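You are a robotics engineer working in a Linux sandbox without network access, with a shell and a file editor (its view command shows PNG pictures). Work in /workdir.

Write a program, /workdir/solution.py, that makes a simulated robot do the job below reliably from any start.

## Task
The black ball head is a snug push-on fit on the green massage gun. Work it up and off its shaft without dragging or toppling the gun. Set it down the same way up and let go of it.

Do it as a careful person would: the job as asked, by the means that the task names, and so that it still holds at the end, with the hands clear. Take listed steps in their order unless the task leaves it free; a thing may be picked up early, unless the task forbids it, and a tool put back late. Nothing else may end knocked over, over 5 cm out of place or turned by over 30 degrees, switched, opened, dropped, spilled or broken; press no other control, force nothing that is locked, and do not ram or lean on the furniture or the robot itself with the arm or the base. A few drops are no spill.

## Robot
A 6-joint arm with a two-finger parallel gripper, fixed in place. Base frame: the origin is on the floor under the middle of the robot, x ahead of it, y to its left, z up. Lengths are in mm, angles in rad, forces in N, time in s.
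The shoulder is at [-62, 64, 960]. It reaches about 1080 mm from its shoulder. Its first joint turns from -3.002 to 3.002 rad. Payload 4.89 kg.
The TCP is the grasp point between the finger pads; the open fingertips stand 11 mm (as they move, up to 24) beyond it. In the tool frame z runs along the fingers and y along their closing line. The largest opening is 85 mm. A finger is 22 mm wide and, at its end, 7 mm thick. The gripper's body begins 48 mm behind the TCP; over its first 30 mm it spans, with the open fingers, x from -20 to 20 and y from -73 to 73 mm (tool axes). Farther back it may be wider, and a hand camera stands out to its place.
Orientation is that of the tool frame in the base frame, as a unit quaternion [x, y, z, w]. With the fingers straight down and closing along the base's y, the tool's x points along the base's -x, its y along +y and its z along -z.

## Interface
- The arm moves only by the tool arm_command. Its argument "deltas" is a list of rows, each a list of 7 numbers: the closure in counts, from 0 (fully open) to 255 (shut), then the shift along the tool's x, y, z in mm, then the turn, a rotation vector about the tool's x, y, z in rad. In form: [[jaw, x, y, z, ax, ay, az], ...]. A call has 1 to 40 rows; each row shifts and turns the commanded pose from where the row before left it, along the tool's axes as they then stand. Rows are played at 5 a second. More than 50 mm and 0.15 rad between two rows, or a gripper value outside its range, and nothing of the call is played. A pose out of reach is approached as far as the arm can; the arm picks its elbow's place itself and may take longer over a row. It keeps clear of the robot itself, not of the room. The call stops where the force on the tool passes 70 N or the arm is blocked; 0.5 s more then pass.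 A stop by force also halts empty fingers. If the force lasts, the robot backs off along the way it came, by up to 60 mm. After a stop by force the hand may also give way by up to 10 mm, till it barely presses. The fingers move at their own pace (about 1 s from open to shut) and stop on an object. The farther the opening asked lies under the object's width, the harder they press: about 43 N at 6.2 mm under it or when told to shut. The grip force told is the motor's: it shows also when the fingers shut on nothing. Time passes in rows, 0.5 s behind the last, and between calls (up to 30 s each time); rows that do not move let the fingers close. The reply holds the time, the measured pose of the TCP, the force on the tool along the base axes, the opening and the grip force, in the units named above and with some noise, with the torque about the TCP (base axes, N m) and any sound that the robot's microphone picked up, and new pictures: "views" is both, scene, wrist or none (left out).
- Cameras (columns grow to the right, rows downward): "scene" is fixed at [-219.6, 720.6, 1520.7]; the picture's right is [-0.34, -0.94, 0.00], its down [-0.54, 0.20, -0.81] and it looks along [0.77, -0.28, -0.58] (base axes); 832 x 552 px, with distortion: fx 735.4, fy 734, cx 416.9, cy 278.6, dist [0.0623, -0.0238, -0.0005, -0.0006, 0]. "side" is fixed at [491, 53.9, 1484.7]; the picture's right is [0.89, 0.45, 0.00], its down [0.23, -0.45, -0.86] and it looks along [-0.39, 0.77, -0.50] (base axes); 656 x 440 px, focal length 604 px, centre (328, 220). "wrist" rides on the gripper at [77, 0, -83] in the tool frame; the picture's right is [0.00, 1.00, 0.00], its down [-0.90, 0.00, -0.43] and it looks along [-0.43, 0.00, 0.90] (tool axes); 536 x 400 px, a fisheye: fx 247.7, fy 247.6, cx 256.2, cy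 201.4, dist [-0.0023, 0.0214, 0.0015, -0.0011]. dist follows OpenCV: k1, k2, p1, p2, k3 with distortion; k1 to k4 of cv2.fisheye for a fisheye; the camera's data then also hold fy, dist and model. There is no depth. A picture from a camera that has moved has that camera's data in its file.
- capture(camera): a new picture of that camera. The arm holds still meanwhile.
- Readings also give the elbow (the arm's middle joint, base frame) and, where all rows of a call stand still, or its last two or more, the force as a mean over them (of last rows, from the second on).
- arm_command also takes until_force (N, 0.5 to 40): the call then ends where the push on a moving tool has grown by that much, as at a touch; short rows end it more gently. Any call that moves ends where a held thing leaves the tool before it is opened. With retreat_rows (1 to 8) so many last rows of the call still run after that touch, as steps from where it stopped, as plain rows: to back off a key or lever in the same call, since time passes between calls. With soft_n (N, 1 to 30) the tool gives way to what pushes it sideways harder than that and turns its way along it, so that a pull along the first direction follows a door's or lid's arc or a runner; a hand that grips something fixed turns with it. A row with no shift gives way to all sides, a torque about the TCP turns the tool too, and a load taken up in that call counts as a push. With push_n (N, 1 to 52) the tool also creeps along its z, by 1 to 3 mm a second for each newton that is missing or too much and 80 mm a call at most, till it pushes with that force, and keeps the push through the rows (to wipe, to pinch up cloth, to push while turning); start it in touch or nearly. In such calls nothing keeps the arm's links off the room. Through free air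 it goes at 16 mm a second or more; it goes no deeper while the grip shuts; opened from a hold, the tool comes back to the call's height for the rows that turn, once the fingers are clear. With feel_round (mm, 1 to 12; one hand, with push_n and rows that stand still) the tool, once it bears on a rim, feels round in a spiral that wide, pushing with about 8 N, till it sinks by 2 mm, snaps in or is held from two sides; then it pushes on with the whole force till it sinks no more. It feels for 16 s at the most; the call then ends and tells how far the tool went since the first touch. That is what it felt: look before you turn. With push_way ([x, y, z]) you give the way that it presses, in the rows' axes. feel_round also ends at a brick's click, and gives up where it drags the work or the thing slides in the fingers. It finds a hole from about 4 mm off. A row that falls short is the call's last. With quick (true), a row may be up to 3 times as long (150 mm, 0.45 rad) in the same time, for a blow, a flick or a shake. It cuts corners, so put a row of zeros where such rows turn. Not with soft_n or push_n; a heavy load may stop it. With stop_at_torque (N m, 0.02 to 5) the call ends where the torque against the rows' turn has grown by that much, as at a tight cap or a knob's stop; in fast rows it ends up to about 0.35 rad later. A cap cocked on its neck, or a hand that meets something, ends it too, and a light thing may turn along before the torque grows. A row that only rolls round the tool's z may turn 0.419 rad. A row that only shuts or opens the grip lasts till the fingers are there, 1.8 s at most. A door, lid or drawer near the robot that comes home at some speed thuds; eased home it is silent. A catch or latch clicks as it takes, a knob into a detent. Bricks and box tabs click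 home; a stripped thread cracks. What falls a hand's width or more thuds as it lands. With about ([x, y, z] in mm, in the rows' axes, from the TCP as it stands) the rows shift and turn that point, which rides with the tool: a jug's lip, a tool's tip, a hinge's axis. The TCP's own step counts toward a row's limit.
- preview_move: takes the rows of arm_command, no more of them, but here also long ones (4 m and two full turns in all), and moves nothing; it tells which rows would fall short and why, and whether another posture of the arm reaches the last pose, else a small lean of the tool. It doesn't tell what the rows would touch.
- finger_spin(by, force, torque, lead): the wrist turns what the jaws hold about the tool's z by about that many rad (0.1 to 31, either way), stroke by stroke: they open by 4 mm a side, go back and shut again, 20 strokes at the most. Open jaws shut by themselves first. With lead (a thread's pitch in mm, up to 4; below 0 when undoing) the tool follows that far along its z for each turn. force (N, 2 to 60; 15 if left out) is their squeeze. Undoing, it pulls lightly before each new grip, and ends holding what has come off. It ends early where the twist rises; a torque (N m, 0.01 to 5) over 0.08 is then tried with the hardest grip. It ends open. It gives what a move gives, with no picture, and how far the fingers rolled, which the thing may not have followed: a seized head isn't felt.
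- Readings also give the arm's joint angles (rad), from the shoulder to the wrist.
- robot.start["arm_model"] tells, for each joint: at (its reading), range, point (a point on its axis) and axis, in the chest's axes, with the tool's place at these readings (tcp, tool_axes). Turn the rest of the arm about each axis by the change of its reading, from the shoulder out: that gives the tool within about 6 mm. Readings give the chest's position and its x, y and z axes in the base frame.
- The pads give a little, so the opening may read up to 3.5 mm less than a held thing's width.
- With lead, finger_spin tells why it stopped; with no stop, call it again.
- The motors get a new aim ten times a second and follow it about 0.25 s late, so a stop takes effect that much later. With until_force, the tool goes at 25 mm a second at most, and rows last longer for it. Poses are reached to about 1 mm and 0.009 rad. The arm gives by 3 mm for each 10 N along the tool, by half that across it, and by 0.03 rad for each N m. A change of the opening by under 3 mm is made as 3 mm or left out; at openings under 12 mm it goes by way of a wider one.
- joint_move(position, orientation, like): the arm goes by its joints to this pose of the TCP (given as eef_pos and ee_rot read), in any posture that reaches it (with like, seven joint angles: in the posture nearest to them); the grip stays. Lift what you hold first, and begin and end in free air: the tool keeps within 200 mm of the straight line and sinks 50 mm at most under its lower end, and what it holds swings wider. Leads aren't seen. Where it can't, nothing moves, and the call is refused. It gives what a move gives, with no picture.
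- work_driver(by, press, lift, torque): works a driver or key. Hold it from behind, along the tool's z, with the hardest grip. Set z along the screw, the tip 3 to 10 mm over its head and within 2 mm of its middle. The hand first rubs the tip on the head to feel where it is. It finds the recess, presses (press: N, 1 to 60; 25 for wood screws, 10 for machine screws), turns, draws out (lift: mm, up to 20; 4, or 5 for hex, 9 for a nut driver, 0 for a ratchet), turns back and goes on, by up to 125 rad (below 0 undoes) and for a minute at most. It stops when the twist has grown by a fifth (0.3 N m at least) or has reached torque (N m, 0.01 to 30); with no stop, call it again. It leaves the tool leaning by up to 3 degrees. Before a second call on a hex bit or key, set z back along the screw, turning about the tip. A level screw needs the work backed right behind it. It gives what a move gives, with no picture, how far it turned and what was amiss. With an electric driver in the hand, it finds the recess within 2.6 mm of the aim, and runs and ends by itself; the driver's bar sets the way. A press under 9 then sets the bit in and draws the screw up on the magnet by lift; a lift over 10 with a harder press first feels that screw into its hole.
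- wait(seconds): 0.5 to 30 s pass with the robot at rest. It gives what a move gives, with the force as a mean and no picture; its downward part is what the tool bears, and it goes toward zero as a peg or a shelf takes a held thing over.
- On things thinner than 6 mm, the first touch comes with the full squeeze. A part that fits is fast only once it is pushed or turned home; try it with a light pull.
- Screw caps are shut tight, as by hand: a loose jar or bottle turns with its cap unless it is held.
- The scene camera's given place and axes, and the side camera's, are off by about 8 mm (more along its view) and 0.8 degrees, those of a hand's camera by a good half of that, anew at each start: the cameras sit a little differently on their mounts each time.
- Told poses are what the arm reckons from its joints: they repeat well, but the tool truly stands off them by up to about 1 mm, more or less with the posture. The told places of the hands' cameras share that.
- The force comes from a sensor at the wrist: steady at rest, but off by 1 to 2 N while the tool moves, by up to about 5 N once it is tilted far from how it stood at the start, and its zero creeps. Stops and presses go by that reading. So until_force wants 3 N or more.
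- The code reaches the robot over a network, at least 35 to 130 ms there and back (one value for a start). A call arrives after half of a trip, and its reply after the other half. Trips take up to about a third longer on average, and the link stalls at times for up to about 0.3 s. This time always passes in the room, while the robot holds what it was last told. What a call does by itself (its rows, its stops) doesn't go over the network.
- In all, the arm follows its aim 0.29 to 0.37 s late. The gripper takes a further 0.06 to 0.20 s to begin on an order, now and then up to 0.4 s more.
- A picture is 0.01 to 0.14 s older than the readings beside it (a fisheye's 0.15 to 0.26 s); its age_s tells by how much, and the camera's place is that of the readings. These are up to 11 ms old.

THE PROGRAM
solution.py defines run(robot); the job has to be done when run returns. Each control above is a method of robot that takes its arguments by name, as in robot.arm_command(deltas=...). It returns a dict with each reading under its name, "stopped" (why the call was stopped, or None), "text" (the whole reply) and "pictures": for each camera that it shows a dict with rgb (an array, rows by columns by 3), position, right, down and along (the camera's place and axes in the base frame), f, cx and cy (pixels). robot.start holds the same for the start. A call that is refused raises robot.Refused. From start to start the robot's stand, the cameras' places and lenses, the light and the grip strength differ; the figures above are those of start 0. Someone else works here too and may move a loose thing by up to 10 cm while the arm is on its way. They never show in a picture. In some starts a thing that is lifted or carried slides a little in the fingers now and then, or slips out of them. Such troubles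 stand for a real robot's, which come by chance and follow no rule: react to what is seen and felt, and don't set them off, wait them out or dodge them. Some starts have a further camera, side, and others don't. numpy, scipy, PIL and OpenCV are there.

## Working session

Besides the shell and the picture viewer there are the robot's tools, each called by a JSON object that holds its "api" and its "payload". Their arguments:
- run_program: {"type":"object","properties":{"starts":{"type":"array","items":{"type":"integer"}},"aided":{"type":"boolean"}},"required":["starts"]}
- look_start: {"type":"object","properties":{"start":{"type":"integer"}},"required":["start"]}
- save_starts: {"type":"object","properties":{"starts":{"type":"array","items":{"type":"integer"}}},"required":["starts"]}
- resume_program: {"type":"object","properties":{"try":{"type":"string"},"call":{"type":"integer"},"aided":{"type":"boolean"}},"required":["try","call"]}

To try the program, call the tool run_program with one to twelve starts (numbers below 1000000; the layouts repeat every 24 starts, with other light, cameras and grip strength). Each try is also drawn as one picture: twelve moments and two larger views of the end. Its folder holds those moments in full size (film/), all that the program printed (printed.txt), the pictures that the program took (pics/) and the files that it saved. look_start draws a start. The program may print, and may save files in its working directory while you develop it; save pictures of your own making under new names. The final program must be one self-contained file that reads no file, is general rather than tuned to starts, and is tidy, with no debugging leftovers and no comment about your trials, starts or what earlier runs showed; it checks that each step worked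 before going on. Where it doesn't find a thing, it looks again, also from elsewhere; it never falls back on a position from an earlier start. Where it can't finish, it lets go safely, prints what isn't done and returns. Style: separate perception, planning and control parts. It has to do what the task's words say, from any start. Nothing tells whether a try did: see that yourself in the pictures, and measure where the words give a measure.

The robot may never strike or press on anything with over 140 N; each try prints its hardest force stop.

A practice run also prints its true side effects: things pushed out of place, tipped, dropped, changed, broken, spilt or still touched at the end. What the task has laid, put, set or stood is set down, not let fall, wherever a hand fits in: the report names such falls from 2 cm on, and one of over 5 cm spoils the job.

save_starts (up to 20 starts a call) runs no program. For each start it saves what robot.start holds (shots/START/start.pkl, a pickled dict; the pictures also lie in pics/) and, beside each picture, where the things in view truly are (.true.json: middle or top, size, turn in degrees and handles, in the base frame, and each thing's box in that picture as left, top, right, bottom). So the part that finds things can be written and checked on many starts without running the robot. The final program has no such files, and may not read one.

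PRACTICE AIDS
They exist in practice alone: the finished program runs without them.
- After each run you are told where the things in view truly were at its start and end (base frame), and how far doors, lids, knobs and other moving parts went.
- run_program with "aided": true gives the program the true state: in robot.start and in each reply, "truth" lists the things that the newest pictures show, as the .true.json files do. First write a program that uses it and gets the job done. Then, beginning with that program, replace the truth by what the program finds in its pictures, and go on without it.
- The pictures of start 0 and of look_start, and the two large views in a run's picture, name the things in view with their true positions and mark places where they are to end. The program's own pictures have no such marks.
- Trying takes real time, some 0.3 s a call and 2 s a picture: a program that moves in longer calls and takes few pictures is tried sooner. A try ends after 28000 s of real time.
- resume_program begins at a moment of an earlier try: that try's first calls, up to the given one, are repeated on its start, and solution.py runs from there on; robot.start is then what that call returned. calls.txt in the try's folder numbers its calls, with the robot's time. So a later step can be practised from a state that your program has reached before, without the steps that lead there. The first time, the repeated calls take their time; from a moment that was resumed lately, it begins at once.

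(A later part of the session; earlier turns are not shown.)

View /workdir/dev/a.png

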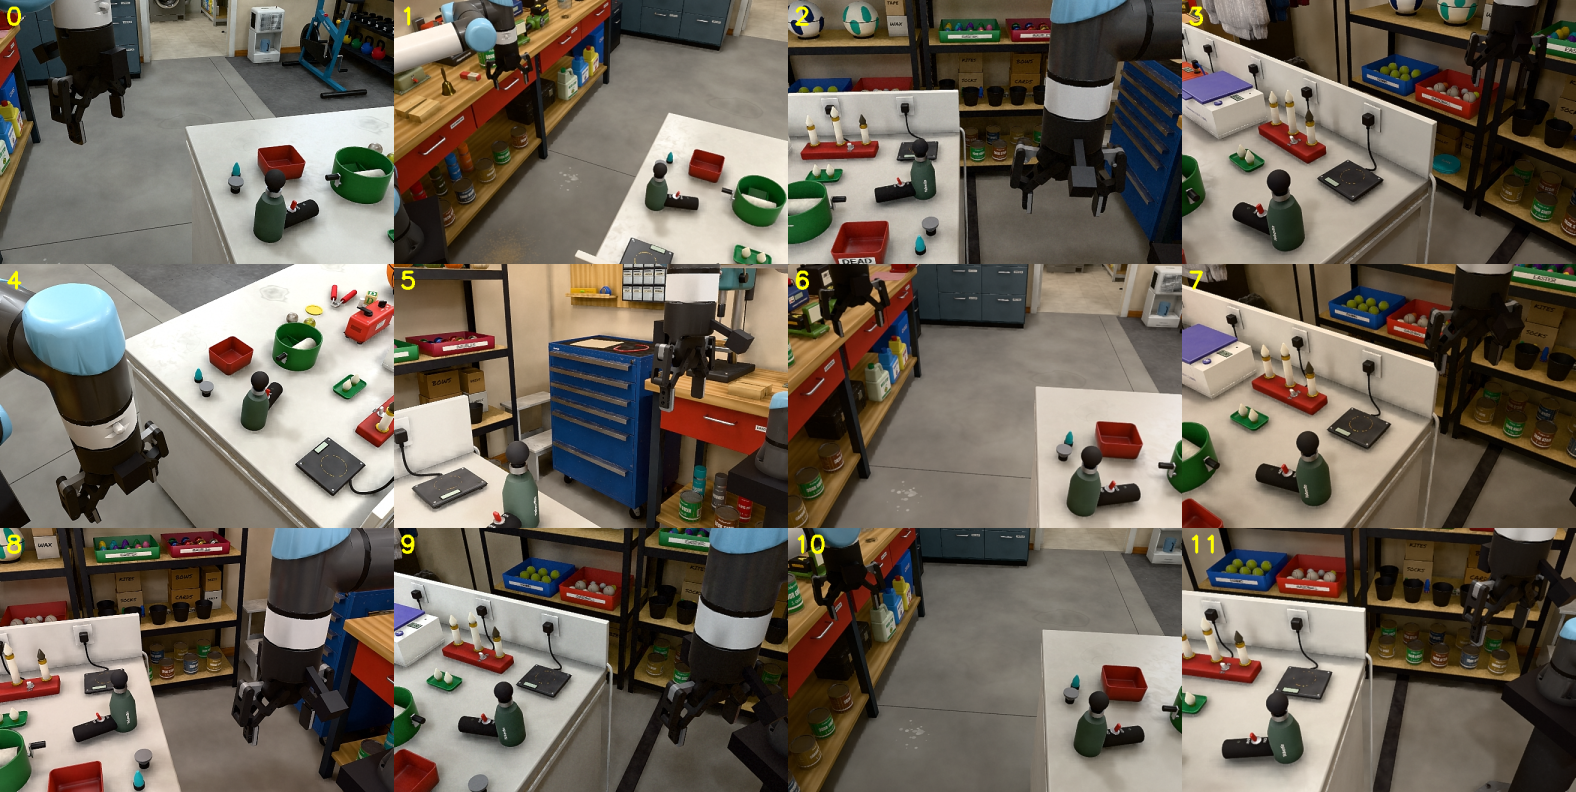

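```bash
cd /workdir; cat > dev/p0_head.py <<'E'
"""Work the ball head off the massage gun and stand it on the counter.

Lengths are in mm, angles in rad, forces in N; places are in the base frame.
"""
from dataclasses import dataclass

import cv2
import numpy as np
from scipy import ndimage
from scipy.optimize import least_squares
from scipy.spatial.transform import Rotation

UP = np.array([0.0, 0.0, 1.0])

# The head and the gun. Depths are measured down from the middle of the ball.
BALL_RADIUS = 22.0
STEM_RADIUS = 14.0
FOOT_DEPTH = 32.0
CUP_RADIUS = 18.0
CUP_DEPTH = 30.0
BODY_RADIUS = 34.0
SHOULDER_DEPTH = 72.0
GUN_HEIGHT = 154.0
PISTON_TRAVEL = 8.0


class Trouble(Exception):
    """A step did not work and the job cannot go on."""


def unit(v):
    v = np.asarray(v, float)
    return v / np.maximum(np.linalg.norm(v, axis=-1, keepdims=True), 1e-9)


E
cat > dev/p1_see.py <<'E'
# ---------------------------------------------------------------- perception

class View:
    """A picture with the geometry of its camera."""

    def __init__(self, picture):
        self.rgb = np.asarray(picture["rgb"], np.float32)
        self.origin = np.asarray(picture["position"], float)
        self.axes = unit([picture["right"], picture["down"], picture["along"]])
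        self.focal = np.array([picture["f"], picture.get("fy", picture["f"])], float)
        self.centre = np.array([picture["cx"], picture["cy"]], float)
        self.fisheye = picture.get("model") == "fisheye"
        self.dist = np.asarray(picture.get("dist", np.zeros(5)), float)
        self.colour = self._balanced(cv2.GaussianBlur(self.rgb, (0, 0), 1.2))

    @staticmethod
    def _balanced(rgb):
        """Log colours with the picture's bright grey surfaces at zero."""
        log = np.log(rgb + 4.0)
        grey = log.mean(axis=2)
        white = (grey >= np.percentile(grey, 75)) & (np.ptp(log, axis=2) < 0.35)
        unclipped = white & (rgb.max(axis=2) < 250)
        cast = np.zeros(3)
        if unclipped.sum() > 500:
            cast = np.median(log[unclipped] - grey[unclipped][:, None], axis=0)
        return (log - cast - np.percentile(grey, 95)).astype(np.float32)

    def pixels(self, points):
        """Pixel places of points; far outside the picture for those behind it."""
        local = (np.asarray(points, float) - self.origin) @ self.axes.T
        depth = np.maximum(local[..., 2], 1e-6)
        x, y = local[..., 0] / depth, local[..., 1] / depth
        r2 = np.minimum(x * x + y * y, 1e6)
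        if self.fisheye:
            angle = np.arctan(np.sqrt(r2))
            bent = angle * np.polyval([*self.dist[3::-1], 1.0], angle * angle)
            scale = bent / np.maximum(np.sqrt(r2), 1e-9)
            flat = np.stack([x * scale, y * scale], axis=-1)
            seen = angle < 1.02
        else:
            k1, k2, p1, p2, k3 = self.dist
            scale = np.polyval([k3, k2, k1, 1.0], r2)
            flat = np.stack([x * scale + 2 * p1 * x * y + p2 * (r2 + 2 * x * x),
                             y * scale + 2 * p2 * x * y + p1 * (r2 + 2 * y * y)], axis=-1)
            seen = r2 < 1.5
        return np.where(seen[..., None], flat * self.focal + self.centre, -1e4)

    def rays(self, pixels):
        """Unit vectors from the camera through pixels."""
        flat = ((np.asarray(pixels, float) - self.centre) / self.focal).reshape(-1, 1, 2)
        undistort = cv2.fisheye.undistortPoints if self.fisheye else cv2.undistortPoints
        flat = undistort(flat, np.eye(3), self.dist).reshape(-1, 2)
        return unit(np.column_stack([flat, np.ones(len(flat))])) @ self.axes

    def sample(self, image, points, order=0):
        """Values of a one-channel image where points appear; nan out of view."""
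        uv = self.pixels(points)
        return ndimage.map_coordinates(np.asarray(image, np.float32), [uv[..., 1], uv[..., 0]],
                                       order=order, cval=np.nan)

    @property
    def brightness(self):
        return self.colour.mean(axis=2)

    def black(self):
        """How much each pixel looks like black rubber, 0 to 1."""
        red, green, blue = np.moveaxis(self.colour, 2, 0)
        return (ramp(self.brightness, -0.55, -0.85) * ramp(green - red, 0.2, 0.1)
                * ramp(red - green, 0.55, 0.35) * ramp(abs(green - blue), 0.7, 0.45))

    def green(self):
        """How much each pixel looks like the gun's dull green, 0 to 1."""
        red, green, blue = np.moveaxis(self.colour, 2, 0)
        return (ramp(green - red, 0.06, 0.16) * ramp(green - red, 0.8, 0.55)
                * ramp(green - blue, -0.08, 0.02) * ramp(green - blue, 0.85, 0.65))


@dataclass
class Sighting:
    """The ball's outline in one view: a cone from the camera that grazes the ball."""
    view: View
    ray: np.ndarray
    half_angle: float
    support: float

    @property
    def centre(self):
        return self.view.origin + self.ray * BALL_RADIUS / np.sin(self.half_angle)


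def ramp(value, zero, one):
    return np.clip((value - zero) / (one - zero), 0.0, 1.0)


def across(rays):
    """Two unit vectors square to each ray: a level one and a rising one."""
    level = unit(np.cross(rays, UP) + [1e-6, 0.0, 0.0])
    return level, np.cross(level, rays)


def known_mean(values, default=0.0):
    """Mean over the last axis, leaving out nan."""
    known = ~np.isnan(values)
    total = np.where(known, values, 0.0).sum(axis=-1)
    return np.where(known.any(axis=-1), total / np.maximum(known.sum(axis=-1), 1), default)


def disc_points(view, centres, radius, turns):
    """Points on circles round the centres that face the camera."""
    level, rising = across(unit(centres - view.origin))
    return centres[:, None] + radius * (level[:, None] * np.cos(turns)[:, None]
                                        + rising[:, None] * np.sin(turns)[:, None])


def ball_score(view, centres):
    """How well a black ball at each centre explains the picture, 0 to 1."""
    turns = np.linspace(0, 2 * np.pi, 12, endpoint=False)
    inner = disc_points(view, centres, 0.78 * BALL_RADIUS, turns)
    outer = disc_points(view, centres, 1.22 * BALL_RADIUS, turns)
    filling = np.concatenate([inner, disc_points(view, centres, 0.35 * BALL_RADIUS, turns[::3])], 1)
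    black = np.nan_to_num(view.sample(view.black(), filling)).mean(axis=1)
    step = view.sample(view.brightness, outer) - view.sample(view.brightness, inner)
    contrast = known_mean(np.maximum(ramp(step, 0.1, 0.7), 0.7 * ramp(-step, 0.1, 0.6)))
    return black ** 2 * (0.2 + 0.8 * contrast)


def gun_score(view, centres):
    """How well the gun's green body, upright under each ball centre, explains the picture."""
    rays = unit(centres - view.origin)
    level, _ = across(rays)
    near = np.cross(level, UP)
    body = np.stack([centres - depth * UP + radius * (near * np.cos(turn) + level * np.sin(turn))
                     for depth, radius in ((56, 27), (76, 34), (100, 34), (122, 34), (144, 34))
                     for turn in (-0.9, -0.3, 0.3, 0.9)], axis=1)
    beside = np.stack([centres - depth * UP + side * offset * level
                       for depth, offset in ((44, 40), (SHOULDER_DEPTH, 45), (90, 47))
                       for side in (-1, 1)], axis=1)
    green = view.green()
    on_body = view.sample(green, body)
    off_axis = np.cross(centres[:, None] - view.origin, unit(body - view.origin))
    on_body[np.linalg.norm(off_axis, axis=2) < 1.1 * BALL_RADIUS] = np.nan
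    enough = ramp((~np.isnan(on_body)).sum(axis=1), 2, 6)
    return enough * known_mean(on_body) * (1 - 0.7 * known_mean(view.sample(green, beside)))


def trace_ball(view, guess):
    """Fit the ball's outline to the edges round a guessed centre."""
    turns = np.linspace(0, 2 * np.pi, 72, endpoint=False)
    planes = np.moveaxis(np.sqrt(cv2.GaussianBlur(view.rgb, (0, 0), 0.7) + 8.0), 2, 0)
    ray = unit(guess - view.origin)
    half = np.arcsin(min(BALL_RADIUS / np.linalg.norm(guess - view.origin), 0.5))
    pixel = 1.0 / view.focal[0]

    def edges(angles):
        level, rising = across(ray)
        outward = level * np.cos(turns)[:, None] + rising * np.sin(turns)[:, None]
        fan = ray * np.cos(angles)[:, None] + outward[:, None] * np.sin(angles)[:, None]
        values = np.nan_to_num([view.sample(p, view.origin + fan, 1) for p in planes], nan=0.0)
        slope = np.gradient(values, angles / pixel, axis=2)
        return outward, np.linalg.norm(slope, axis=0) * np.where(slope.sum(axis=0) > 0, 1.0, 0.5)

    for span in (0.2, 0.07):
        angles = half * (1 + span * np.linspace(-3, 3, 97))
        outward, strength = edges(angles)
        strength = strength / (strength + 0.5)
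        grow, a, b = (g.ravel()[:, None] for g in np.meshgrid(*[np.arange(-16, 17, 2)] * 3))
        index = np.rint(48 + grow + a * np.cos(turns) + b * np.sin(turns)).astype(int)
        best = strength[np.arange(len(turns)), index].sum(axis=1).argmax()
        pitch = angles[1] - angles[0]
        ray = unit(ray + pitch * (a[best] * outward[0] + b[best] * outward[len(turns) // 4]))
        half += pitch * grow[best, 0]

    support = 0.0
    for _ in range(2):
        angles = half + pixel * np.linspace(-2.5, 2.5, 41)
        outward, strength = edges(angles)
        peak = strength.argmax(axis=1)
        sharp = (peak > 0) & (peak < len(angles) - 1) & (strength.max(axis=1) > 0.15)
        if sharp.sum() < 20:
            return None
        crest = np.maximum(strength - 0.7 * strength.max(axis=1, keepdims=True), 0)[sharp]
        found = crest @ angles / crest.sum(axis=1)
        rim = ray * np.cos(found)[:, None] + outward[sharp] * np.sin(found)[:, None]
        trust = np.sqrt(np.minimum(strength.max(axis=1)[sharp], 1.5))
        weight = trust
        for _ in range(8):
            normal = np.linalg.lstsq(rim * weight[:, None], weight, rcond=None)[0]
            ray, half = unit(normal), np.arccos(min(1 / np.linalg.norm(normal), 1 - 1e-7))
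            miss = (np.arccos(np.clip(rim @ ray, -1, 1)) - half) / pixel
            weight = trust / (1 + (miss / 0.5) ** 2)
        support = (abs(miss) < 0.7).sum() / len(turns)
    return Sighting(view, ray, half, support)


def best_sighting(view, centres, score, least):
    """Trace the most promising ball centres; give the best sighting and its score."""
    best, best_score = None, least
    scores = score(centres) if len(centres) else np.zeros(0)
    for _ in range(5):
        if not scores.any():
            break
        guess = centres[scores.argmax()]
        rays = unit(centres - view.origin)
        offset = np.linalg.norm(np.cross(guess - view.origin, rays), axis=1)
        depth_ratio = np.linalg.norm(centres - view.origin, axis=1) / np.linalg.norm(guess - view.origin)
        scores = np.where((offset < 10) & (abs(np.log(depth_ratio)) < 0.17), 0.0, scores)
        sighting = trace_ball(view, guess)
        if sighting is not None:
            traced = score(sighting.centre[None])[0] * ramp(sighting.support, 0.25, 0.8)
            if traced > best_score:
                best, best_score = sighting, traced
    return best, best_score


def dark_rays(view, stride):
    """Rays through a grid of the pixels that may belong to the ball."""
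    rows, columns = np.nonzero(view.black()[::stride, ::stride] > 0.5)
    if len(rows) == 0:
        return np.zeros((0, 3))
    return view.rays(np.column_stack([columns, rows]) * stride)


def find_head_on_gun(view, plausible):
    """Sighting and score of the ball on top of the gun, among plausible centres."""
    rays = dark_rays(view, 4)
    green = view.green()
    centres = [np.zeros((0, 3))]
    for distance in np.geomspace(100, 1700, 36):
        points = view.origin + distance * rays
        points = points[plausible(points)]
        front = unit((view.origin - points) * [1, 1, 0])
        centres.append(points[view.sample(green, points - 85 * UP + BODY_RADIUS * front) > 0.3])
    return best_sighting(view, np.concatenate(centres),
                         lambda c: ball_score(view, c) * gun_score(view, c) * plausible(c), 0.1)


E
cat > dev/t_coarse.py <<'E'
import pickle,json,time,sys
exec(open('dev/p0_head.py').read()+open('dev/p1_see.py').read())
np.set_printoptions(precision=1,suppress=True,linewidth=200)
pl=lambda p:(np.linalg.norm(p-[60,0,960],axis=-1)<1150)&(np.linalg.norm(p[:,:2]-[60,0],axis=-1)>250)&(p[:,2]>600)&(p[:,2]<1400)
for s in range(int(sys.argv[1]),int(sys.argv[2])):
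    d=pickle.load(open(f'shots/{s}/start.pkl','rb'))
    c=np.array(json.load(open(f'shots/{s}/pics/000_scene.true.json'))['things'][0]['centre']);c[2]=1014
    o=f'{s:3d}';t=time.time()
    for cam in ('scene','side','wrist'):
        if cam not in d['pictures']: o+=' | no '+cam;continue
        g,sc=find_head_on_gun(View(d['pictures'][cam]),pl)
        o+=' | '+(f'{sc:.2f} {g.support:.2f} {np.round(g.centre-c).astype(int)}' if g else 'none').ljust(26)
    print(o,f'{time.time()-t:.1f}s')
E
python3 dev/t_coarse.py 0 40
```

```text
  0 | 0.94 0.79 [ 30 -10 -26]    | 0.71 0.85 [ -2   2 -14]    | 0.38 0.69 [ 278  242 -287] 0.9s
  1 | 0.59 0.71 [  2   2 -15]    | 0.92 0.78 [-47  32 -42]    | none                       0.8s
  2 | 0.94 0.83 [  1  14 -10]    | 0.63 0.62 [ 15   0 -16]    | none                       0.8s
  3 | 0.83 0.89 [-27  30 -25]    | 0.74 0.86 [11  6 -8]       | none                       0.8s
  4 | 0.73 0.75 [19  4 -5]       | 0.78 0.82 [-15  20 -15]    | none                       0.8s
  5 | 0.62 0.81 [4 7 6]          | 0.50 0.78 [-7 -3 -7]       | none                       1.0s
  6 | 0.80 0.83 [ -2   2 -10]    | 0.82 0.81 [-10  22 -25]    | 0.25 0.62 [ 387  183 -230] 0.8s
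  7 | 0.84 0.78 [-19   5 -29]    | 0.88 0.78 [ 24  -2 -20]    | 0.77 0.82 [ 11  17 -17]    0.8s
  8 | 0.74 0.83 [  3  -3 -15]    | 0.56 0.68 [ 18   4 -10]    | 0.49 0.64 [136  49 -51]    0.8s
  9 | 0.83 0.81 [-23  15 -16]    | 0.80 0.81 [ 17  -9 -25]    | 0.84 0.74 [ 32  11 -14]    0.8s
 10 | 0.93 0.82 [ 33  12 -26]    | 0.88 0.85 [ -7  23 -20]    | none                       0.8s
 11 | 0.91 0.92 [-8 17  0]       | 0.52 0.62 [ 21   2 -13]    | 0.81 0.82 [ 22  30 -14]    0.8s
 12 | 0.60 0.62 [-4 -1 -2]       | 0.89 0.86 [-19  15  -3]    | 0.93 0.82 [  0  13 -13]    0.9s
 13 | 0.72 0.82 [ -1   9 -26]    | 0.62 0.74 [ 35  -8 -22]    | 0.59 0.65 [-5 -3  2]       0.8s
 14 | 0.70 0.81 [-13  -8   3]    | 0.82 0.88 [-13  11 -11]    | 0.89 0.82 [  7  18 -10]    1.0s
 15 | 0.79 0.81 [-8 -4  3]       | 0.38 0.78 [  2  10 -15]    | 0.72 0.85 [ 13   2 -11]    0.9s
 16 | 0.90 0.89 [-19  17 -24]    | 0.80 0.78 [ 26  10 -22]    | none                       0.8s
 17 | 0.70 0.83 [-9  3 -2]       | 0.82 0.81 [ 38   1 -26]    | 0.64 0.75 [  9  11 -13]    0.8s
 18 | 0.97 0.83 [-13   3 -20]    | 0.86 0.86 [16  6 -8]       | 0.54 0.60 [ 5 24 -7]       0.8s
 19 | 0.74 0.86 [  1  -2 -10]    | 0.73 0.86 [-15  24 -10]    | 0.84 0.83 [ 30  28 -16]    0.9s
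 20 | 0.73 0.79 [-15  10 -17]    | 0.84 0.82 [ 12  10 -16]    | 0.54 0.68 [  9  26 -19]    0.8s
 21 | 0.50 0.67 [  3  -9 -21]    | 0.68 0.82 [ 10  11 -16]    | 0.84 0.82 [  0  20 -19]    0.9s
 22 | 0.69 0.82 [ 15 -15  -9]    | 0.47 0.79 [ -7  26 -15]    | 0.67 0.71 [ 24   6 -20]    0.9s
 23 | 0.88 0.85 [ 2 12 -7]       | 0.51 0.86 [-2 -2 -3]       | 0.66 0.82 [ 10   3 -11]    0.9s
 24 | 0.56 0.86 [18 23 -5]       | 0.68 0.85 [-5 -8  3]       | 0.83 0.86 [ 3  8 -8]       0.9s
 25 | 0.85 0.86 [ 18  19 -18]    | 0.93 0.81 [-35  20 -20]    | 0.19 0.68 [   2  157 -153] 0.8s
 26 | 0.58 0.83 [-15   4 -26]    | 0.63 0.75 [ 46  -4 -36]    | none                       0.8s
 27 | 0.72 0.76 [-8  1 -6]       | 0.75 0.71 [ 20 -11 -19]    | none                       0.8s
 28 | 0.69 0.81 [11 -5 13]       | 0.70 0.75 [ -7  40 -39]    | 0.12 0.43 [ 383  135 -239] 0.8s
 29 | 0.70 0.88 [ -1 -12  -5]    | 0.77 0.74 [ 12   3 -11]    | 0.15 0.54 [  88   52 -100] 0.9s
 30 | 0.81 0.78 [8 3 8]          | 0.57 0.83 [ -3  15 -19]    | none                       0.8s
 31 | 0.67 0.86 [-1 21 -8]       | 0.48 0.71 [4 6 0]          | 0.84 0.78 [  9   6 -10]    0.9s
 32 | 0.76 0.86 [-17   1   3]    | 0.76 0.86 [23 -7 -7]       | 0.76 0.81 [ 14  25 -19]    0.9s
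 33 | 0.76 0.76 [-18   3 -16]    | 0.81 0.79 [14  4 -5]       | 0.65 0.74 [ 4  7 -4]       0.9s
 34 | 0.80 0.81 [ 22  14 -26]    | 0.78 0.76 [-19  19 -24]    | 0.18 0.60 [ 181  214 -166] 0.8s
 35 | 0.71 0.89 [-14  -9 -13]    | 0.83 0.83 [ 11   7 -10]    | 0.75 0.78 [ 13  13 -33]    0.9s
 36 | 0.49 0.71 [  3   5 -12]    | 0.73 0.79 [ 35 -11 -20]    | none                       0.8s
 37 | 0.57 0.88 [ 4  0 -7]       | 0.60 0.86 [ 9 -2 -9]       | 0.84 0.81 [ 1 14 -9]       0.9s
 38 | 0.91 0.83 [-7 11 -9]       | 0.91 0.85 [-2  8 -1]       | none                       0.9s
 39 | 0.97 0.83 [ 26   7 -23]    | 0.80 0.82 [-14   4 -21]    | 0.60 0.67 [ 19   9 -18]    0.9s
```

```bash
cd /workdir; cat > dev/p2_see.py <<'E'
class HandCamera:
    """Corrects the told pose of the hand camera for how it sits on its mount."""

    def __init__(self):
        self.shift = np.zeros(3)
        self.turn = np.zeros(3)

    def view(self, picture):
        view = View(picture)
        view.origin = view.origin + self.shift @ view.axes
        view.axes = Rotation.from_rotvec(self.turn).as_matrix().T @ view.axes
        return view

    def calibrate(self, sightings):
        """Fit the mount and the ball to sightings made with the present correction.

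        Gives the ball's centre and the worst miss of a line of sight. The new
        correction is kept only where the sightings agree.
        """
        def residuals(x):
            centre, shift, turn, edge = x[:3], x[3:6], x[6:9], x[9]
            misses, sizes = [], []
            for s in sightings:
                to_ball = s.view.axes @ (centre - s.view.origin) - shift
                ray = Rotation.from_rotvec(turn).apply(s.view.axes @ s.ray)
                misses.append(np.cross(ray, to_ball))
                half = np.arcsin(min(BALL_RADIUS / np.linalg.norm(to_ball), 1.0))
                sizes.append((half - s.half_angle) * s.view.focal[0] - edge)
            return np.concatenate([np.ravel(misses) / 0.4, np.array(sizes) / 0.3,
                                   (self.shift + shift) / 3.0, (self.turn + turn) / 0.006,
                                   [(edge - 0.4) / 0.5]])

        start = np.concatenate([sightings[-1].centre, np.zeros(7)])
        fit = least_squares(residuals, start, x_scale=[1] * 6 + [0.005] * 3 + [1])
        misses = 0.4 * fit.fun[:3 * len(sightings)].reshape(-1, 3)
        worst = np.linalg.norm(misses, axis=1).max()
        if worst < AGREEMENT:
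            self.shift = self.shift + fit.x[3:6]
            self.turn = self.turn + fit.x[6:9]
        return fit.x[:3], worst


def at_height(sighting, height):
    """Where a line of sight passes a given height."""
    origin = sighting.view.origin
    return origin + sighting.ray * (height - origin[2]) / sighting.ray[2]


def bare_counter(view):
    """Mask of the pixels that show nothing but the pale counter."""
    grey = view.brightness
    slope = np.hypot(cv2.Sobel(grey, cv2.CV_32F, 1, 0), cv2.Sobel(grey, cv2.CV_32F, 0, 1)) / 8
    return (grey > -0.42) & (np.ptp(view.colour, axis=2) < 0.2) & (slope < 0.025)


class CounterMap:
    """Top view of the counter round a place: where it is bare and where things stand."""
    CELL = 4.0
    HALF = 90

    def __init__(self, views, middle):
        self.height = middle[2]
        self.corner = middle[:2] - self.CELL * self.HALF
        index = np.moveaxis(np.indices((2 * self.HALF + 1,) * 2), 0, -1)
        self.points = np.dstack([self.corner + self.CELL * index, np.full(index.shape[:2], self.height)])
        bare = np.any([v.sample(bare_counter(v), self.points) > 0.5 for v in views], axis=0)
        labels, _ = ndimage.label(ndimage.binary_opening(bare, iterations=1))
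        nearby = labels[np.linalg.norm(self.points - middle, axis=2) < 110]
        if not nearby.any():
            raise Trouble("no bare counter is in sight")
        bare = labels == np.bincount(nearby[nearby > 0]).argmax()
        counter = np.zeros(bare.shape, np.uint8)
        cv2.fillConvexPoly(counter, cv2.convexHull(cv2.findNonZero(bare.astype(np.uint8))), 1)
        self.to_edge = self._distance(np.pad(counter, 1) > 0)[1:-1, 1:-1]
        self.to_thing = self._distance(bare | (self.to_edge < 3 * self.CELL))

    def _distance(self, free):
        return ndimage.distance_transform_edt(free) * self.CELL

    def room(self, points):
        """Level distance from points to the nearest thing."""
        index = np.moveaxis((points[..., :2] - self.corner) / self.CELL, -1, 0)
        return ndimage.map_coordinates(self.to_thing, index, order=1, mode="nearest")


def spot_is_bare(view, spot):
    """Whether the counter round a spot shows bare."""
    offsets = np.moveaxis(np.mgrid[-30:31:3, -30:31:3, 0:1], 0, -1).reshape(-1, 3)
    points = spot + offsets[np.linalg.norm(offsets, axis=1) <= 30]
    return known_mean(view.sample(bare_counter(view), points)) > 0.9


E
cat > dev/p3_plan.py <<'E'
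# ------------------------------------------------------------------ planning

FINGERS_DOWN = Rotation.from_quat([0.0, 1.0, 0.0, 0.0])

# Spheres (x, y, z, radius in the tool frame) that enclose the hand and its camera.
HAND = np.array([[0, 0, 0, 28], [0, 30, -10, 18], [0, -30, -10, 18], [0, 48, -55, 28],
                 [0, -48, -55, 28], [0, 0, -100, 48], [77, 0, -88, 34]], float)


def yawed(angle):
    return Rotation.from_rotvec(angle * UP)


class Reach:
    """The arm's reach, from the lengths in its model."""

    def __init__(self, start):
        model, chest = start["arm_model"], np.array(start["chest axes"], float)
        point = np.array(start["chest position"]) + np.array(model["point"]) @ chest
        tcp = np.array(start["chest position"]) + np.array(model["tcp"]) @ chest
        axis = np.array(model["axis"]) @ chest
        wrist = point[6] + axis[6] * ((point[5] - point[6]) @ axis[6])
        upper, fore, self.wrist_link = (
            np.linalg.norm(np.cross(b - a, axis[1]))
            for a, b in ((point[1], point[3]), (point[3], point[4]), (point[4], wrist)))
        self.base = point[0]
        self.stretch = upper + fore
        self.hand_length = np.linalg.norm(tcp - wrist)
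        self.side_offset = (wrist - self.base) @ axis[1]

    def spare(self, tcp, rotation):
        """How much farther the arm could stretch at these poses."""
        along = rotation.apply(UP)
        wrist = tcp - self.hand_length * along - self.base
        radius = np.maximum(np.linalg.norm(wrist[..., :2], axis=-1), abs(self.side_offset) + 1)
        swing = np.arctan2(wrist[..., 1], wrist[..., 0]) - np.arcsin(self.side_offset / radius)
        normal = np.stack([-np.sin(swing), np.cos(swing), 0 * swing], axis=-1)
        elbow_end = wrist - self.wrist_link * unit(np.cross(along, normal))
        return self.stretch - np.linalg.norm(np.cross(elbow_end, normal), axis=-1)

    def plausible(self, points):
        """Whether points lie in the arm's working space."""
        offset = points - self.base
        return ((np.linalg.norm(offset, axis=-1) < self.stretch + 330)
                & (np.linalg.norm(offset[..., :2], axis=-1) > 250) & (abs(offset[..., 2]) < 400))

    def bearing(self, point):
        return np.arctan2(point[1] - self.base[1], point[0] - self.base[0])

    def downward(self, places, turn=0.0, lean=0.0):
        """A downward orientation that reaches all places.

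        With no turn the camera is on the robot's side. The fingers lean away
        from the robot by the given lean, or by as much more as is needed.
        """
        places = np.atleast_2d(places)
        outward = yawed(self.bearing(places[0]))
        for tilt in np.arange(lean, 0.95, 0.05):
            rotation = outward * Rotation.from_rotvec([0, -tilt, 0]) * yawed(turn) * FINGERS_DOWN
            if self.spare(places, rotation).min() > REACH_MARGIN:
                return rotation
        raise Trouble("the place is out of reach")


def choose_spot(counter, reach, rotation, start, avoid):
    """A roomy place on the counter for the head, and the hand's orientation there.

    The hand only turns about the vertical, so the head stays upright.
    """
    spots = counter.points[::2, ::2].reshape(-1, 3)
    edge = counter.to_edge[::2, ::2].ravel()
    usable = (edge > 45) & (counter.room(spots) > 36)
    for bad in avoid:
        usable &= np.linalg.norm(spots - bad, axis=1) > 50
    spots, edge = spots[usable], edge[usable]
    carried = np.column_stack([spots[:, :2], np.full(len(spots), start[2])])
    way = np.linalg.norm(carried - start, axis=1)
    best, best_merit = None, -np.inf
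    for turn in np.linspace(-1.6, 1.6, 17) if len(spots) else []:
        turned = yawed(turn) * rotation
        room = (counter.room(spots[:, None] + turned.apply(HAND[:, :3])) - HAND[:, 3]).min(axis=1)
        merit = np.minimum(room, 30) + 0.15 * np.minimum(edge, 100) - 0.1 * way - 3 * abs(turn)
        merit[(room < 4) | (reach.spare(carried, turned) < REACH_MARGIN)] = -np.inf
        if merit.max() > best_merit:
            best, best_merit = (spots[merit.argmax()], turned), merit.max()
    return best


E
cat > dev/p4_ctl.py <<'E'
# ------------------------------------------------------------------- control

class Arm:
    """Moves the tool to absolute poses and keeps track of the commanded one."""

    def __init__(self, robot):
        self.robot = robot
        self.reply = robot.start
        self.jaw = OPEN
        self._adopt_measured_pose()

    @property
    def place(self):
        return np.array(self.reply["eef_pos"], float)

    @property
    def orientation(self):
        return Rotation.from_quat(self.reply["ee_rot"])

    @property
    def upward_force(self):
        return (self.reply.get("mean force") or self.reply["ft_force"])[2]

    @property
    def holds_ball(self):
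        return self.jaw == SHUT and 34 < self.reply["gripper_width"] < 48

    def _adopt_measured_pose(self):
        self.aim, self.aim_rotation = self.place, self.orientation

    def follow(self, poses, rest=0, **options):
        """Play one row for each pose, then rest rows; False if the arm did not get there."""
        rows = []
        for place, rotation in list(poses) + [poses[-1]] * rest:
            back = self.aim_rotation.inv()
            rows.append([self.jaw, *back.apply(place - self.aim).tolist(),
                         *(back * rotation).as_rotvec().tolist()])
            self.aim, self.aim_rotation = np.array(place, float), rotation
        views = options.pop("views", "none")
        for first in range(0, len(rows), 40):
            last = first + 40 >= len(rows)
            self.reply = self.robot.arm_command(deltas=rows[first:first + 40],
                                                views=views if last else "none", **options)
            if self.reply["stopped"]:
                break
        arrived = (not self.reply["stopped"] and np.linalg.norm(self.place - self.aim) < 5
                   and (self.orientation.inv() * self.aim_rotation).magnitude() < 0.04)
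        if not arrived:
            self._adopt_measured_pose()
        return arrived

    def move(self, place, rotation=None, step=25.0, rest=0, **options):
        """Go straight to a pose in rows of at most step."""
        start, start_rotation = self.aim, self.aim_rotation
        turn = np.zeros(3) if rotation is None else (start_rotation.inv() * rotation).as_rotvec()
        count = int(max(np.linalg.norm(place - start) / step, np.linalg.norm(turn) / 0.13)) + 1
        poses = [(start + share * (place - start), start_rotation * Rotation.from_rotvec(share * turn))
                 for share in np.arange(1, count + 1) / count]
        return self.follow(poses, rest, **options)

    def stay(self, rows=4, **options):
        return self.follow([(self.aim, self.aim_rotation)] * rows, **options)

    def set_jaw(self, jaw):
        self.jaw = jaw
        self.stay(8)

    def rock(self, axis, pivot, angle):
        """Tip the tool twice to either side about an axis through a pivot."""
        tips = [Rotation.from_rotvec(share * angle * axis) for share in [0.5, 1, 0.5, 0, -0.5, -1, -0.5, 0] * 2]
        return self.follow([(pivot + tip.apply(self.aim - pivot), tip * self.aim_rotation)
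                            for tip in tips], rest=4)


class Job:
    """The steps of the task, each with its check."""

    def __init__(self, robot):
        self.robot = robot
        self.arm = Arm(robot)
        self.reach = Reach(robot.start)
        self.camera = HandCamera()
        self.counter = None

    def hand_view(self):
        return self.camera.view(self.robot.capture(camera="wrist")["pictures"]["wrist"])

    def look_from(self, place, turn=0.0, lean=0.0):
        self.arm.move(place, self.reach.downward(place, turn, lean), rest=2)
        return self.hand_view()

    def find_roughly(self):
        found = [find_head_on_gun(View(p), self.reach.plausible)
                 for name, p in self.robot.start["pictures"].items() if name != "wrist"]
        sighting, _ = max(found, key=lambda f: f[1])
        return sighting.centre

    def survey(self, guess):
        sightings = []
        for height, turn, lean in ((140, 0.0, 0.0), (85, -1.4, 0.0), (85, 1.4, 0.0), (60, 0.0, GRIP_LEAN)):
            view = self.look_from(guess + height * UP, turn, lean)
            sighting, score = find_head_on_gun(view, lambda p: np.linalg.norm(p - guess, axis=-1) < 170)
            log('sight', score, sighting.support, sighting.centre)
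            sightings.append(sighting)
            guess = sighting.centre
        ball, worst = self.camera.calibrate(sightings)
        log('calib', ball, worst, self.camera.shift, self.camera.turn * 1000)
        self.counter = CounterMap([s.view for s in sightings], ball - GUN_HEIGHT * UP)
        return ball

    def grasp(self, ball):
        arm = self.arm
        rotation = self.reach.downward([ball, ball + 45 * UP], lean=GRIP_LEAN)
        grip = ball + GRIP_DEPTH * rotation.apply(UP)
        arm.move(grip - 55 * rotation.apply(UP), rotation)
        arm.move(grip, step=5, rest=2, until_force=5)
        s = trace_ball(self.hand_view(), ball)
        log('at', s and (s.support, s.centre, at_height(s, ball[2])))
        arm.set_jaw(SHUT)
        s = trace_ball(self.hand_view(), ball)
        log('gripped', s and (s.support, s.centre, at_height(s, ball[2])))

    def work_off(self, ball):
        arm = self.arm
        zero = arm.upward_force
        bottom = arm.aim[2]
        axis = unit(np.cross(arm.aim_rotation.apply([0, 1, 0]), UP))
        arm.move(arm.aim + (PISTON_TRAVEL - 1.5) * UP, step=2, rest=4)
        last_load, angle = bottom, 0.05
        for _ in range(70):
            if not arm.holds_ball:
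                return False
            pull = zero - arm.upward_force
            if pull > 2.2:
                last_load = arm.aim[2]
                arm.rock(axis, arm.aim - 25 * UP, angle)
                log('rock', pull, zero - arm.upward_force, arm.aim[2] - bottom)
                pull = zero - arm.upward_force
            if arm.aim[2] > last_load + PISTON_TRAVEL + 4:
                return True
            arm.move(arm.aim + np.clip(0.3 * (PULL - pull), -1.5, 1.5) * UP, rest=4)
        return False

    def set_down(self):
        arm = self.arm
        arm.move(arm.aim + 15 * UP, step=8, rest=2)
        s = trace_ball(self.hand_view(), arm.place)
        log('lifted', s and (s.support, s.centre - arm.place))
        spot, rotation = choose_spot(self.counter, self.reach, arm.aim_rotation, arm.aim, [])
        log('spot', spot)
        arm.move(np.append(spot[:2], arm.aim[2]), rotation, step=18, rest=2)
        view = self.hand_view()
        s = trace_ball(view, arm.place)
        log('over', spot_is_bare(view, spot), s and (s.support, s.centre - arm.place))
        arm.move(spot + (FOOT_DEPTH + 25) * UP, step=15, rest=2)
        s = trace_ball(self.hand_view(), arm.place)
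        log('low', s and (s.support, s.centre - arm.place))
        arm.move(spot + (FOOT_DEPTH - 10) * UP, step=1, until_force=4)
        arm.stay()
        s = trace_ball(self.hand_view(), arm.place)
        log('stand', s and (s.support, s.centre - arm.place), arm.place[2] - spot[2])
        arm.set_jaw(RELEASE)
        arm.move(arm.aim - 60 * arm.aim_rotation.apply(UP), step=10, rest=2)
        s = trace_ball(self.hand_view(), spot + FOOT_DEPTH * UP)
        log('left', s and (s.support, s.centre - spot))
        arm.jaw = OPEN
        arm.move(arm.aim + 100 * UP, rest=2)
        self.hand_view()


def run(robot):
    job = Job(robot)
    ball = job.survey(job.find_roughly())
    job.grasp(ball)
    if job.work_off(ball):
        job.set_down()
E
python3 - <<'E'
s=open('/workdir/dev/p0_head.py').read()
s=s.replace('''PISTON_TRAVEL = 8.0
''','''PISTON_TRAVEL = 8.0

OPEN, RELEASE, SHUT = 0, 60, 255    # closures of the gripper
GRIP_LEAN = 0.3                     # outward lean of the fingers, which adds reach
GRIP_DEPTH = 2.0                    # the TCP goes this far past the middle of the ball
PULL = 4.2                          # well under the gun's weight, so that it stays down
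REACH_MARGIN = 20.0
AGREEMENT = 1.5                     # lines of sight to a ball at rest meet within this
''')
open('/workdir/dev/p0_head.py','w').write(s)
E
cat > dev/p9_dev.py <<'E'

import pickle, traceback
np.set_printoptions(precision=1, suppress=True, linewidth=200)
_LOG = []
def log(*a):
    def f(x):
        if isinstance(x, (tuple, list)): return ' '.join(f(y) for y in x)
        return f'{x:.2f}' if isinstance(x, float) else str(x)
    _LOG.append('## ' + f(a))
class _Rec:
    def __init__(s, r):
        s.r = r; s.start = r.start; s.Refused = r.Refused; s.rec = [('start', {}, r.start)]
    def __getattr__(s, n):
        def call(**kw):
            l = getattr(s.r, n)(**kw)
            s.rec.append((n, kw, l))
            ex = ''
            for t in l.get('truth') or []:
                if t['name'] in ('ball massage head', 'massage gun', 'massage gun piston'):
                    ex += f" |{t['name'][-4:]}{[int(v) for v in t['centre']]}" + (f"y{t['yaw']:.0f}t{t['tilt']}" if 'yaw' in t else f"n{t['now']}")
            if 'eef_pos' in l:
                _LOG.append(f"{len(s.rec)-1:3d} {n[:3]}{len(kw.get('deltas', []))} t={l.get('clock')} p={l['eef_pos']} F={l.get('mean force') or l.get('ft_force')} w={l.get('gripper_width')} g={l.get('grip_force')} {(l['stopped'] or '')[:50]}{ex} {'SOUND ' + str(l['sound']) if l.get('sound') else ''}".replace(', ', ','))
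            else: _LOG.append(f"{len(s.rec)-1:3d} {n} {list(l)}{ex}")
            return l
        return call
_run = run
def run(robot):
    r = _Rec(robot)
    try:
        _run(r)
    except Exception:
        _LOG.append(traceback.format_exc()); print(traceback.format_exc()[-500:])
    finally:
        open('log.txt', 'w').write('\n'.join(_LOG) + '\n')
        pickle.dump(r.rec, open('rec.pkl', 'wb'))
E
cat > dev/build.sh <<'E'
cd /workdir; cat dev/p0_head.py dev/p1_see.py dev/p2_see.py dev/p3_plan.py dev/p4_ctl.py > dev/core.py
if [ "$1" = dev ]; then cat dev/core.py dev/p9_dev.py $2 > solution.py; else cp dev/core.py solution.py; fi
python3 -c "import ast;ast.parse(open('/workdir/solution.py').read())"
E
sh dev/build.sh dev; python3 - <<'E'
import pickle
exec(open('/workdir/dev/core.py').read())
r=Reach(pickle.load(open('/workdir/shots/1/start.pkl','rb')))
print(vars(r))
print(r.spare(np.array([249.8,774,1163.9]),yawed(1.155)*FINGERS_DOWN), r.spare(np.array([298.3,821.9,1055.3]),yawed(1.243)*FINGERS_DOWN))
print(r.downward(np.array([277,797,1154.])).apply([0,0,1]), r.downward(np.array([277,797,1014.]),0,0.3).as_matrix().round(2))
E
```

```text
{'wrist_link': np.float64(99.91339036043561), 'base': array([ 5.990e+01, -1.000e-01,  9.599e+02]), 'stretch': np.float64(817.0057354059318), 'hand_length': np.float64(242.12303159864427), 'side_offset': np.float64(134.06560461083)}
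-1.1167770375762984 -1.245054709392548
[ 0.05220824  0.19168673 -0.98006658] [[-0.25 -0.96  0.08]
 [-0.92  0.26  0.29]
 [-0.3  -0.   -0.96]]
```

{"api": "run_program", "payload": {"starts": [1,15], "aided": true}}

```text
start 1: the program ran to its end; ended at 99 s after 50 calls; force stops 0; side effects: none; picture: runs/007_start1/film.png
truly, at the start (base frame, mm): massage gun piston middle [277.0, 797.0, 978.0], slid to -0.0 (shut 0.0, open 8.0)
truly, at the end (base frame, mm): massage gun piston middle [276.0, 795.0, 978.0], slid to -0.0 (shut 0.0, open 8.0); ball massage head middle [290.0, 698.0, 887.0], turned -71.0 degrees; massage gun middle [303.0, 838.0, 915.0], turned 148.0 degrees; massage gun power switch middle [311.0, 851.0, 917.0], turned to -0.0 degrees (shut 0.0, open 36.0); massage gun charger middle [454.0, 660.0, 868.0], turned -138.0 degrees; flat massage head middle [147.0, 896.0, 877.0], turned -48.0 degrees; massage gun charger plug middle [571.0, 604.0, 975.0], turned -138.0 degrees; massage gun charger cord middle [540.0, 600.0, 887.0]; blackened candle bulb middle [598.0, 761.0, 978.0], turned -48.0 degrees; right candle middle [598.0, 761.0, 925.0], turned to -0.0 degrees (shut -6.0, open 6.0); bullet massage head middle [122.0, 954.0, 884.0], turned -48.0 degrees; window candle bridge power switch middle [610.0, 815.0, 902.0], turned to -0.0 degrees (shut 0.0, open 36.0); spare candle bulb middle [552.0, 924.0, 887.0], turned -48.0 degrees; dead battery tub middle [219.0, 1041.0, 887.0], turned -138.0 degrees; candle bulb middle [661.0, 818.0, 1008.0], turned -48.0 degrees; middle candle middle [661.0, 818.0, 940.0], turned to -0.0 degrees (shut -6.0, open 6.0)
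truly, parts that move: massage gun piston slides from 0 (shut) to 8 (open) mm: -0 at the start, -0 to 8 on the way, -0 at the end; massage gun power switch turns from 0 (shut) to 36 (open) degrees: -0 at the start, -0 to -0 on the way, -0 at the end; golf ball washer crank turns from 0 (shut) to 360 (open) degrees: 0 at the start, 0 to 0 on the way, 0 at the end; right candle turns from -6 (shut) to 6 (open) degrees: -0 at the start, -0 to -0 on the way, -0 at the end; window candle bridge power switch turns from 0 (shut) to 36 (open) degrees: -0 at the start, -0 to -0 on the way, -0 at the end; middle candle turns from -6 (shut) to 6 (open) degrees: -0 at the start, -0 to -0 on the way, -0 at the end

start 15: the program ran to its end; ended at 97 s after 49 calls; force stops 0; side effects: none; picture: runs/007_start15/film.png
truly, at the start (base frame, mm): massage gun piston middle [206.0, 762.0, 978.0], slid to -0.0 (shut 0.0, open 8.0); ball massage head middle [206.0, 762.0, 1009.0], turned -39.0 degrees; massage gun middle [227.0, 808.0, 915.0], turned 156.0 degrees; massage gun power switch middle [233.0, 822.0, 917.0], turned to -0.0 degrees (shut 0.0, open 36.0); flat massage head middle [63.0, 838.0, 877.0], turned -39.0 degrees; massage gun charger middle [403.0, 655.0, 868.0], turned -129.0 degrees
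truly, at the end (base frame, mm): massage gun piston middle [206.0, 762.0, 978.0], slid to -0.0 (shut 0.0, open 8.0); ball massage head middle [230.0, 673.0, 887.0], turned -51.0 degrees; massage gun middle [227.0, 808.0, 915.0], turned 156.0 degrees; massage gun power switch middle [233.0, 822.0, 917.0], turned to -0.0 degrees (shut 0.0, open 36.0); massage gun charger middle [403.0, 655.0, 868.0], turned -129.0 degrees; flat massage head middle [63.0, 838.0, 877.0], turned -39.0 degrees; massage gun charger plug middle [528.0, 618.0, 975.0], turned -129.0 degrees; massage gun charger cord middle [498.0, 610.0, 887.0]; blackened candle bulb middle [530.0, 778.0, 978.0], turned -39.0 degrees; bullet massage head middle [29.0, 892.0, 884.0], turned -39.0 degrees; right candle middle [530.0, 778.0, 925.0], turned to -0.0 degrees (shut -6.0, open 6.0); dead battery tub middle [110.0, 993.0, 887.0], turned -129.0 degrees; spare candle bulb middle [458.0, 931.0, 887.0], turned -39.0 degrees; middle candle middle [583.0, 844.0, 940.0], turned to -0.0 degrees (shut -6.0, open 6.0); spare bulb tray middle [471.0, 947.0, 867.0], turned -129.0 degrees; golf ball washer crank middle [320.0, 1050.0, 897.0], turned to 0.0 degrees (shut 0.0, open 360.0)
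truly, parts that move: massage gun piston slides from 0 (shut) to 8 (open) mm: -0 at the start, -0 to 8 on the way, -0 at the end; massage gun power switch turns from 0 (shut) to 36 (open) degrees: -0 at the start, -0 to -0 on the way, -0 at the end; golf ball washer crank turns from 0 (shut) to 360 (open) degrees: 0 at the start, 0 to 0 on the way, 0 at the end; right candle turns from -6 (shut) to 6 (open) degrees: -0 at the start, -0 to -0 on the way, -0 at the end; window candle bridge power switch turns from 0 (shut) to 36 (open) degrees: -0 at the start, -0 to -0 on the way, -0 at the end; middle candle turns from -6 (shut) to 6 (open) degrees: -0 at the start, -0 to -0 on the way, -0 at the end
```

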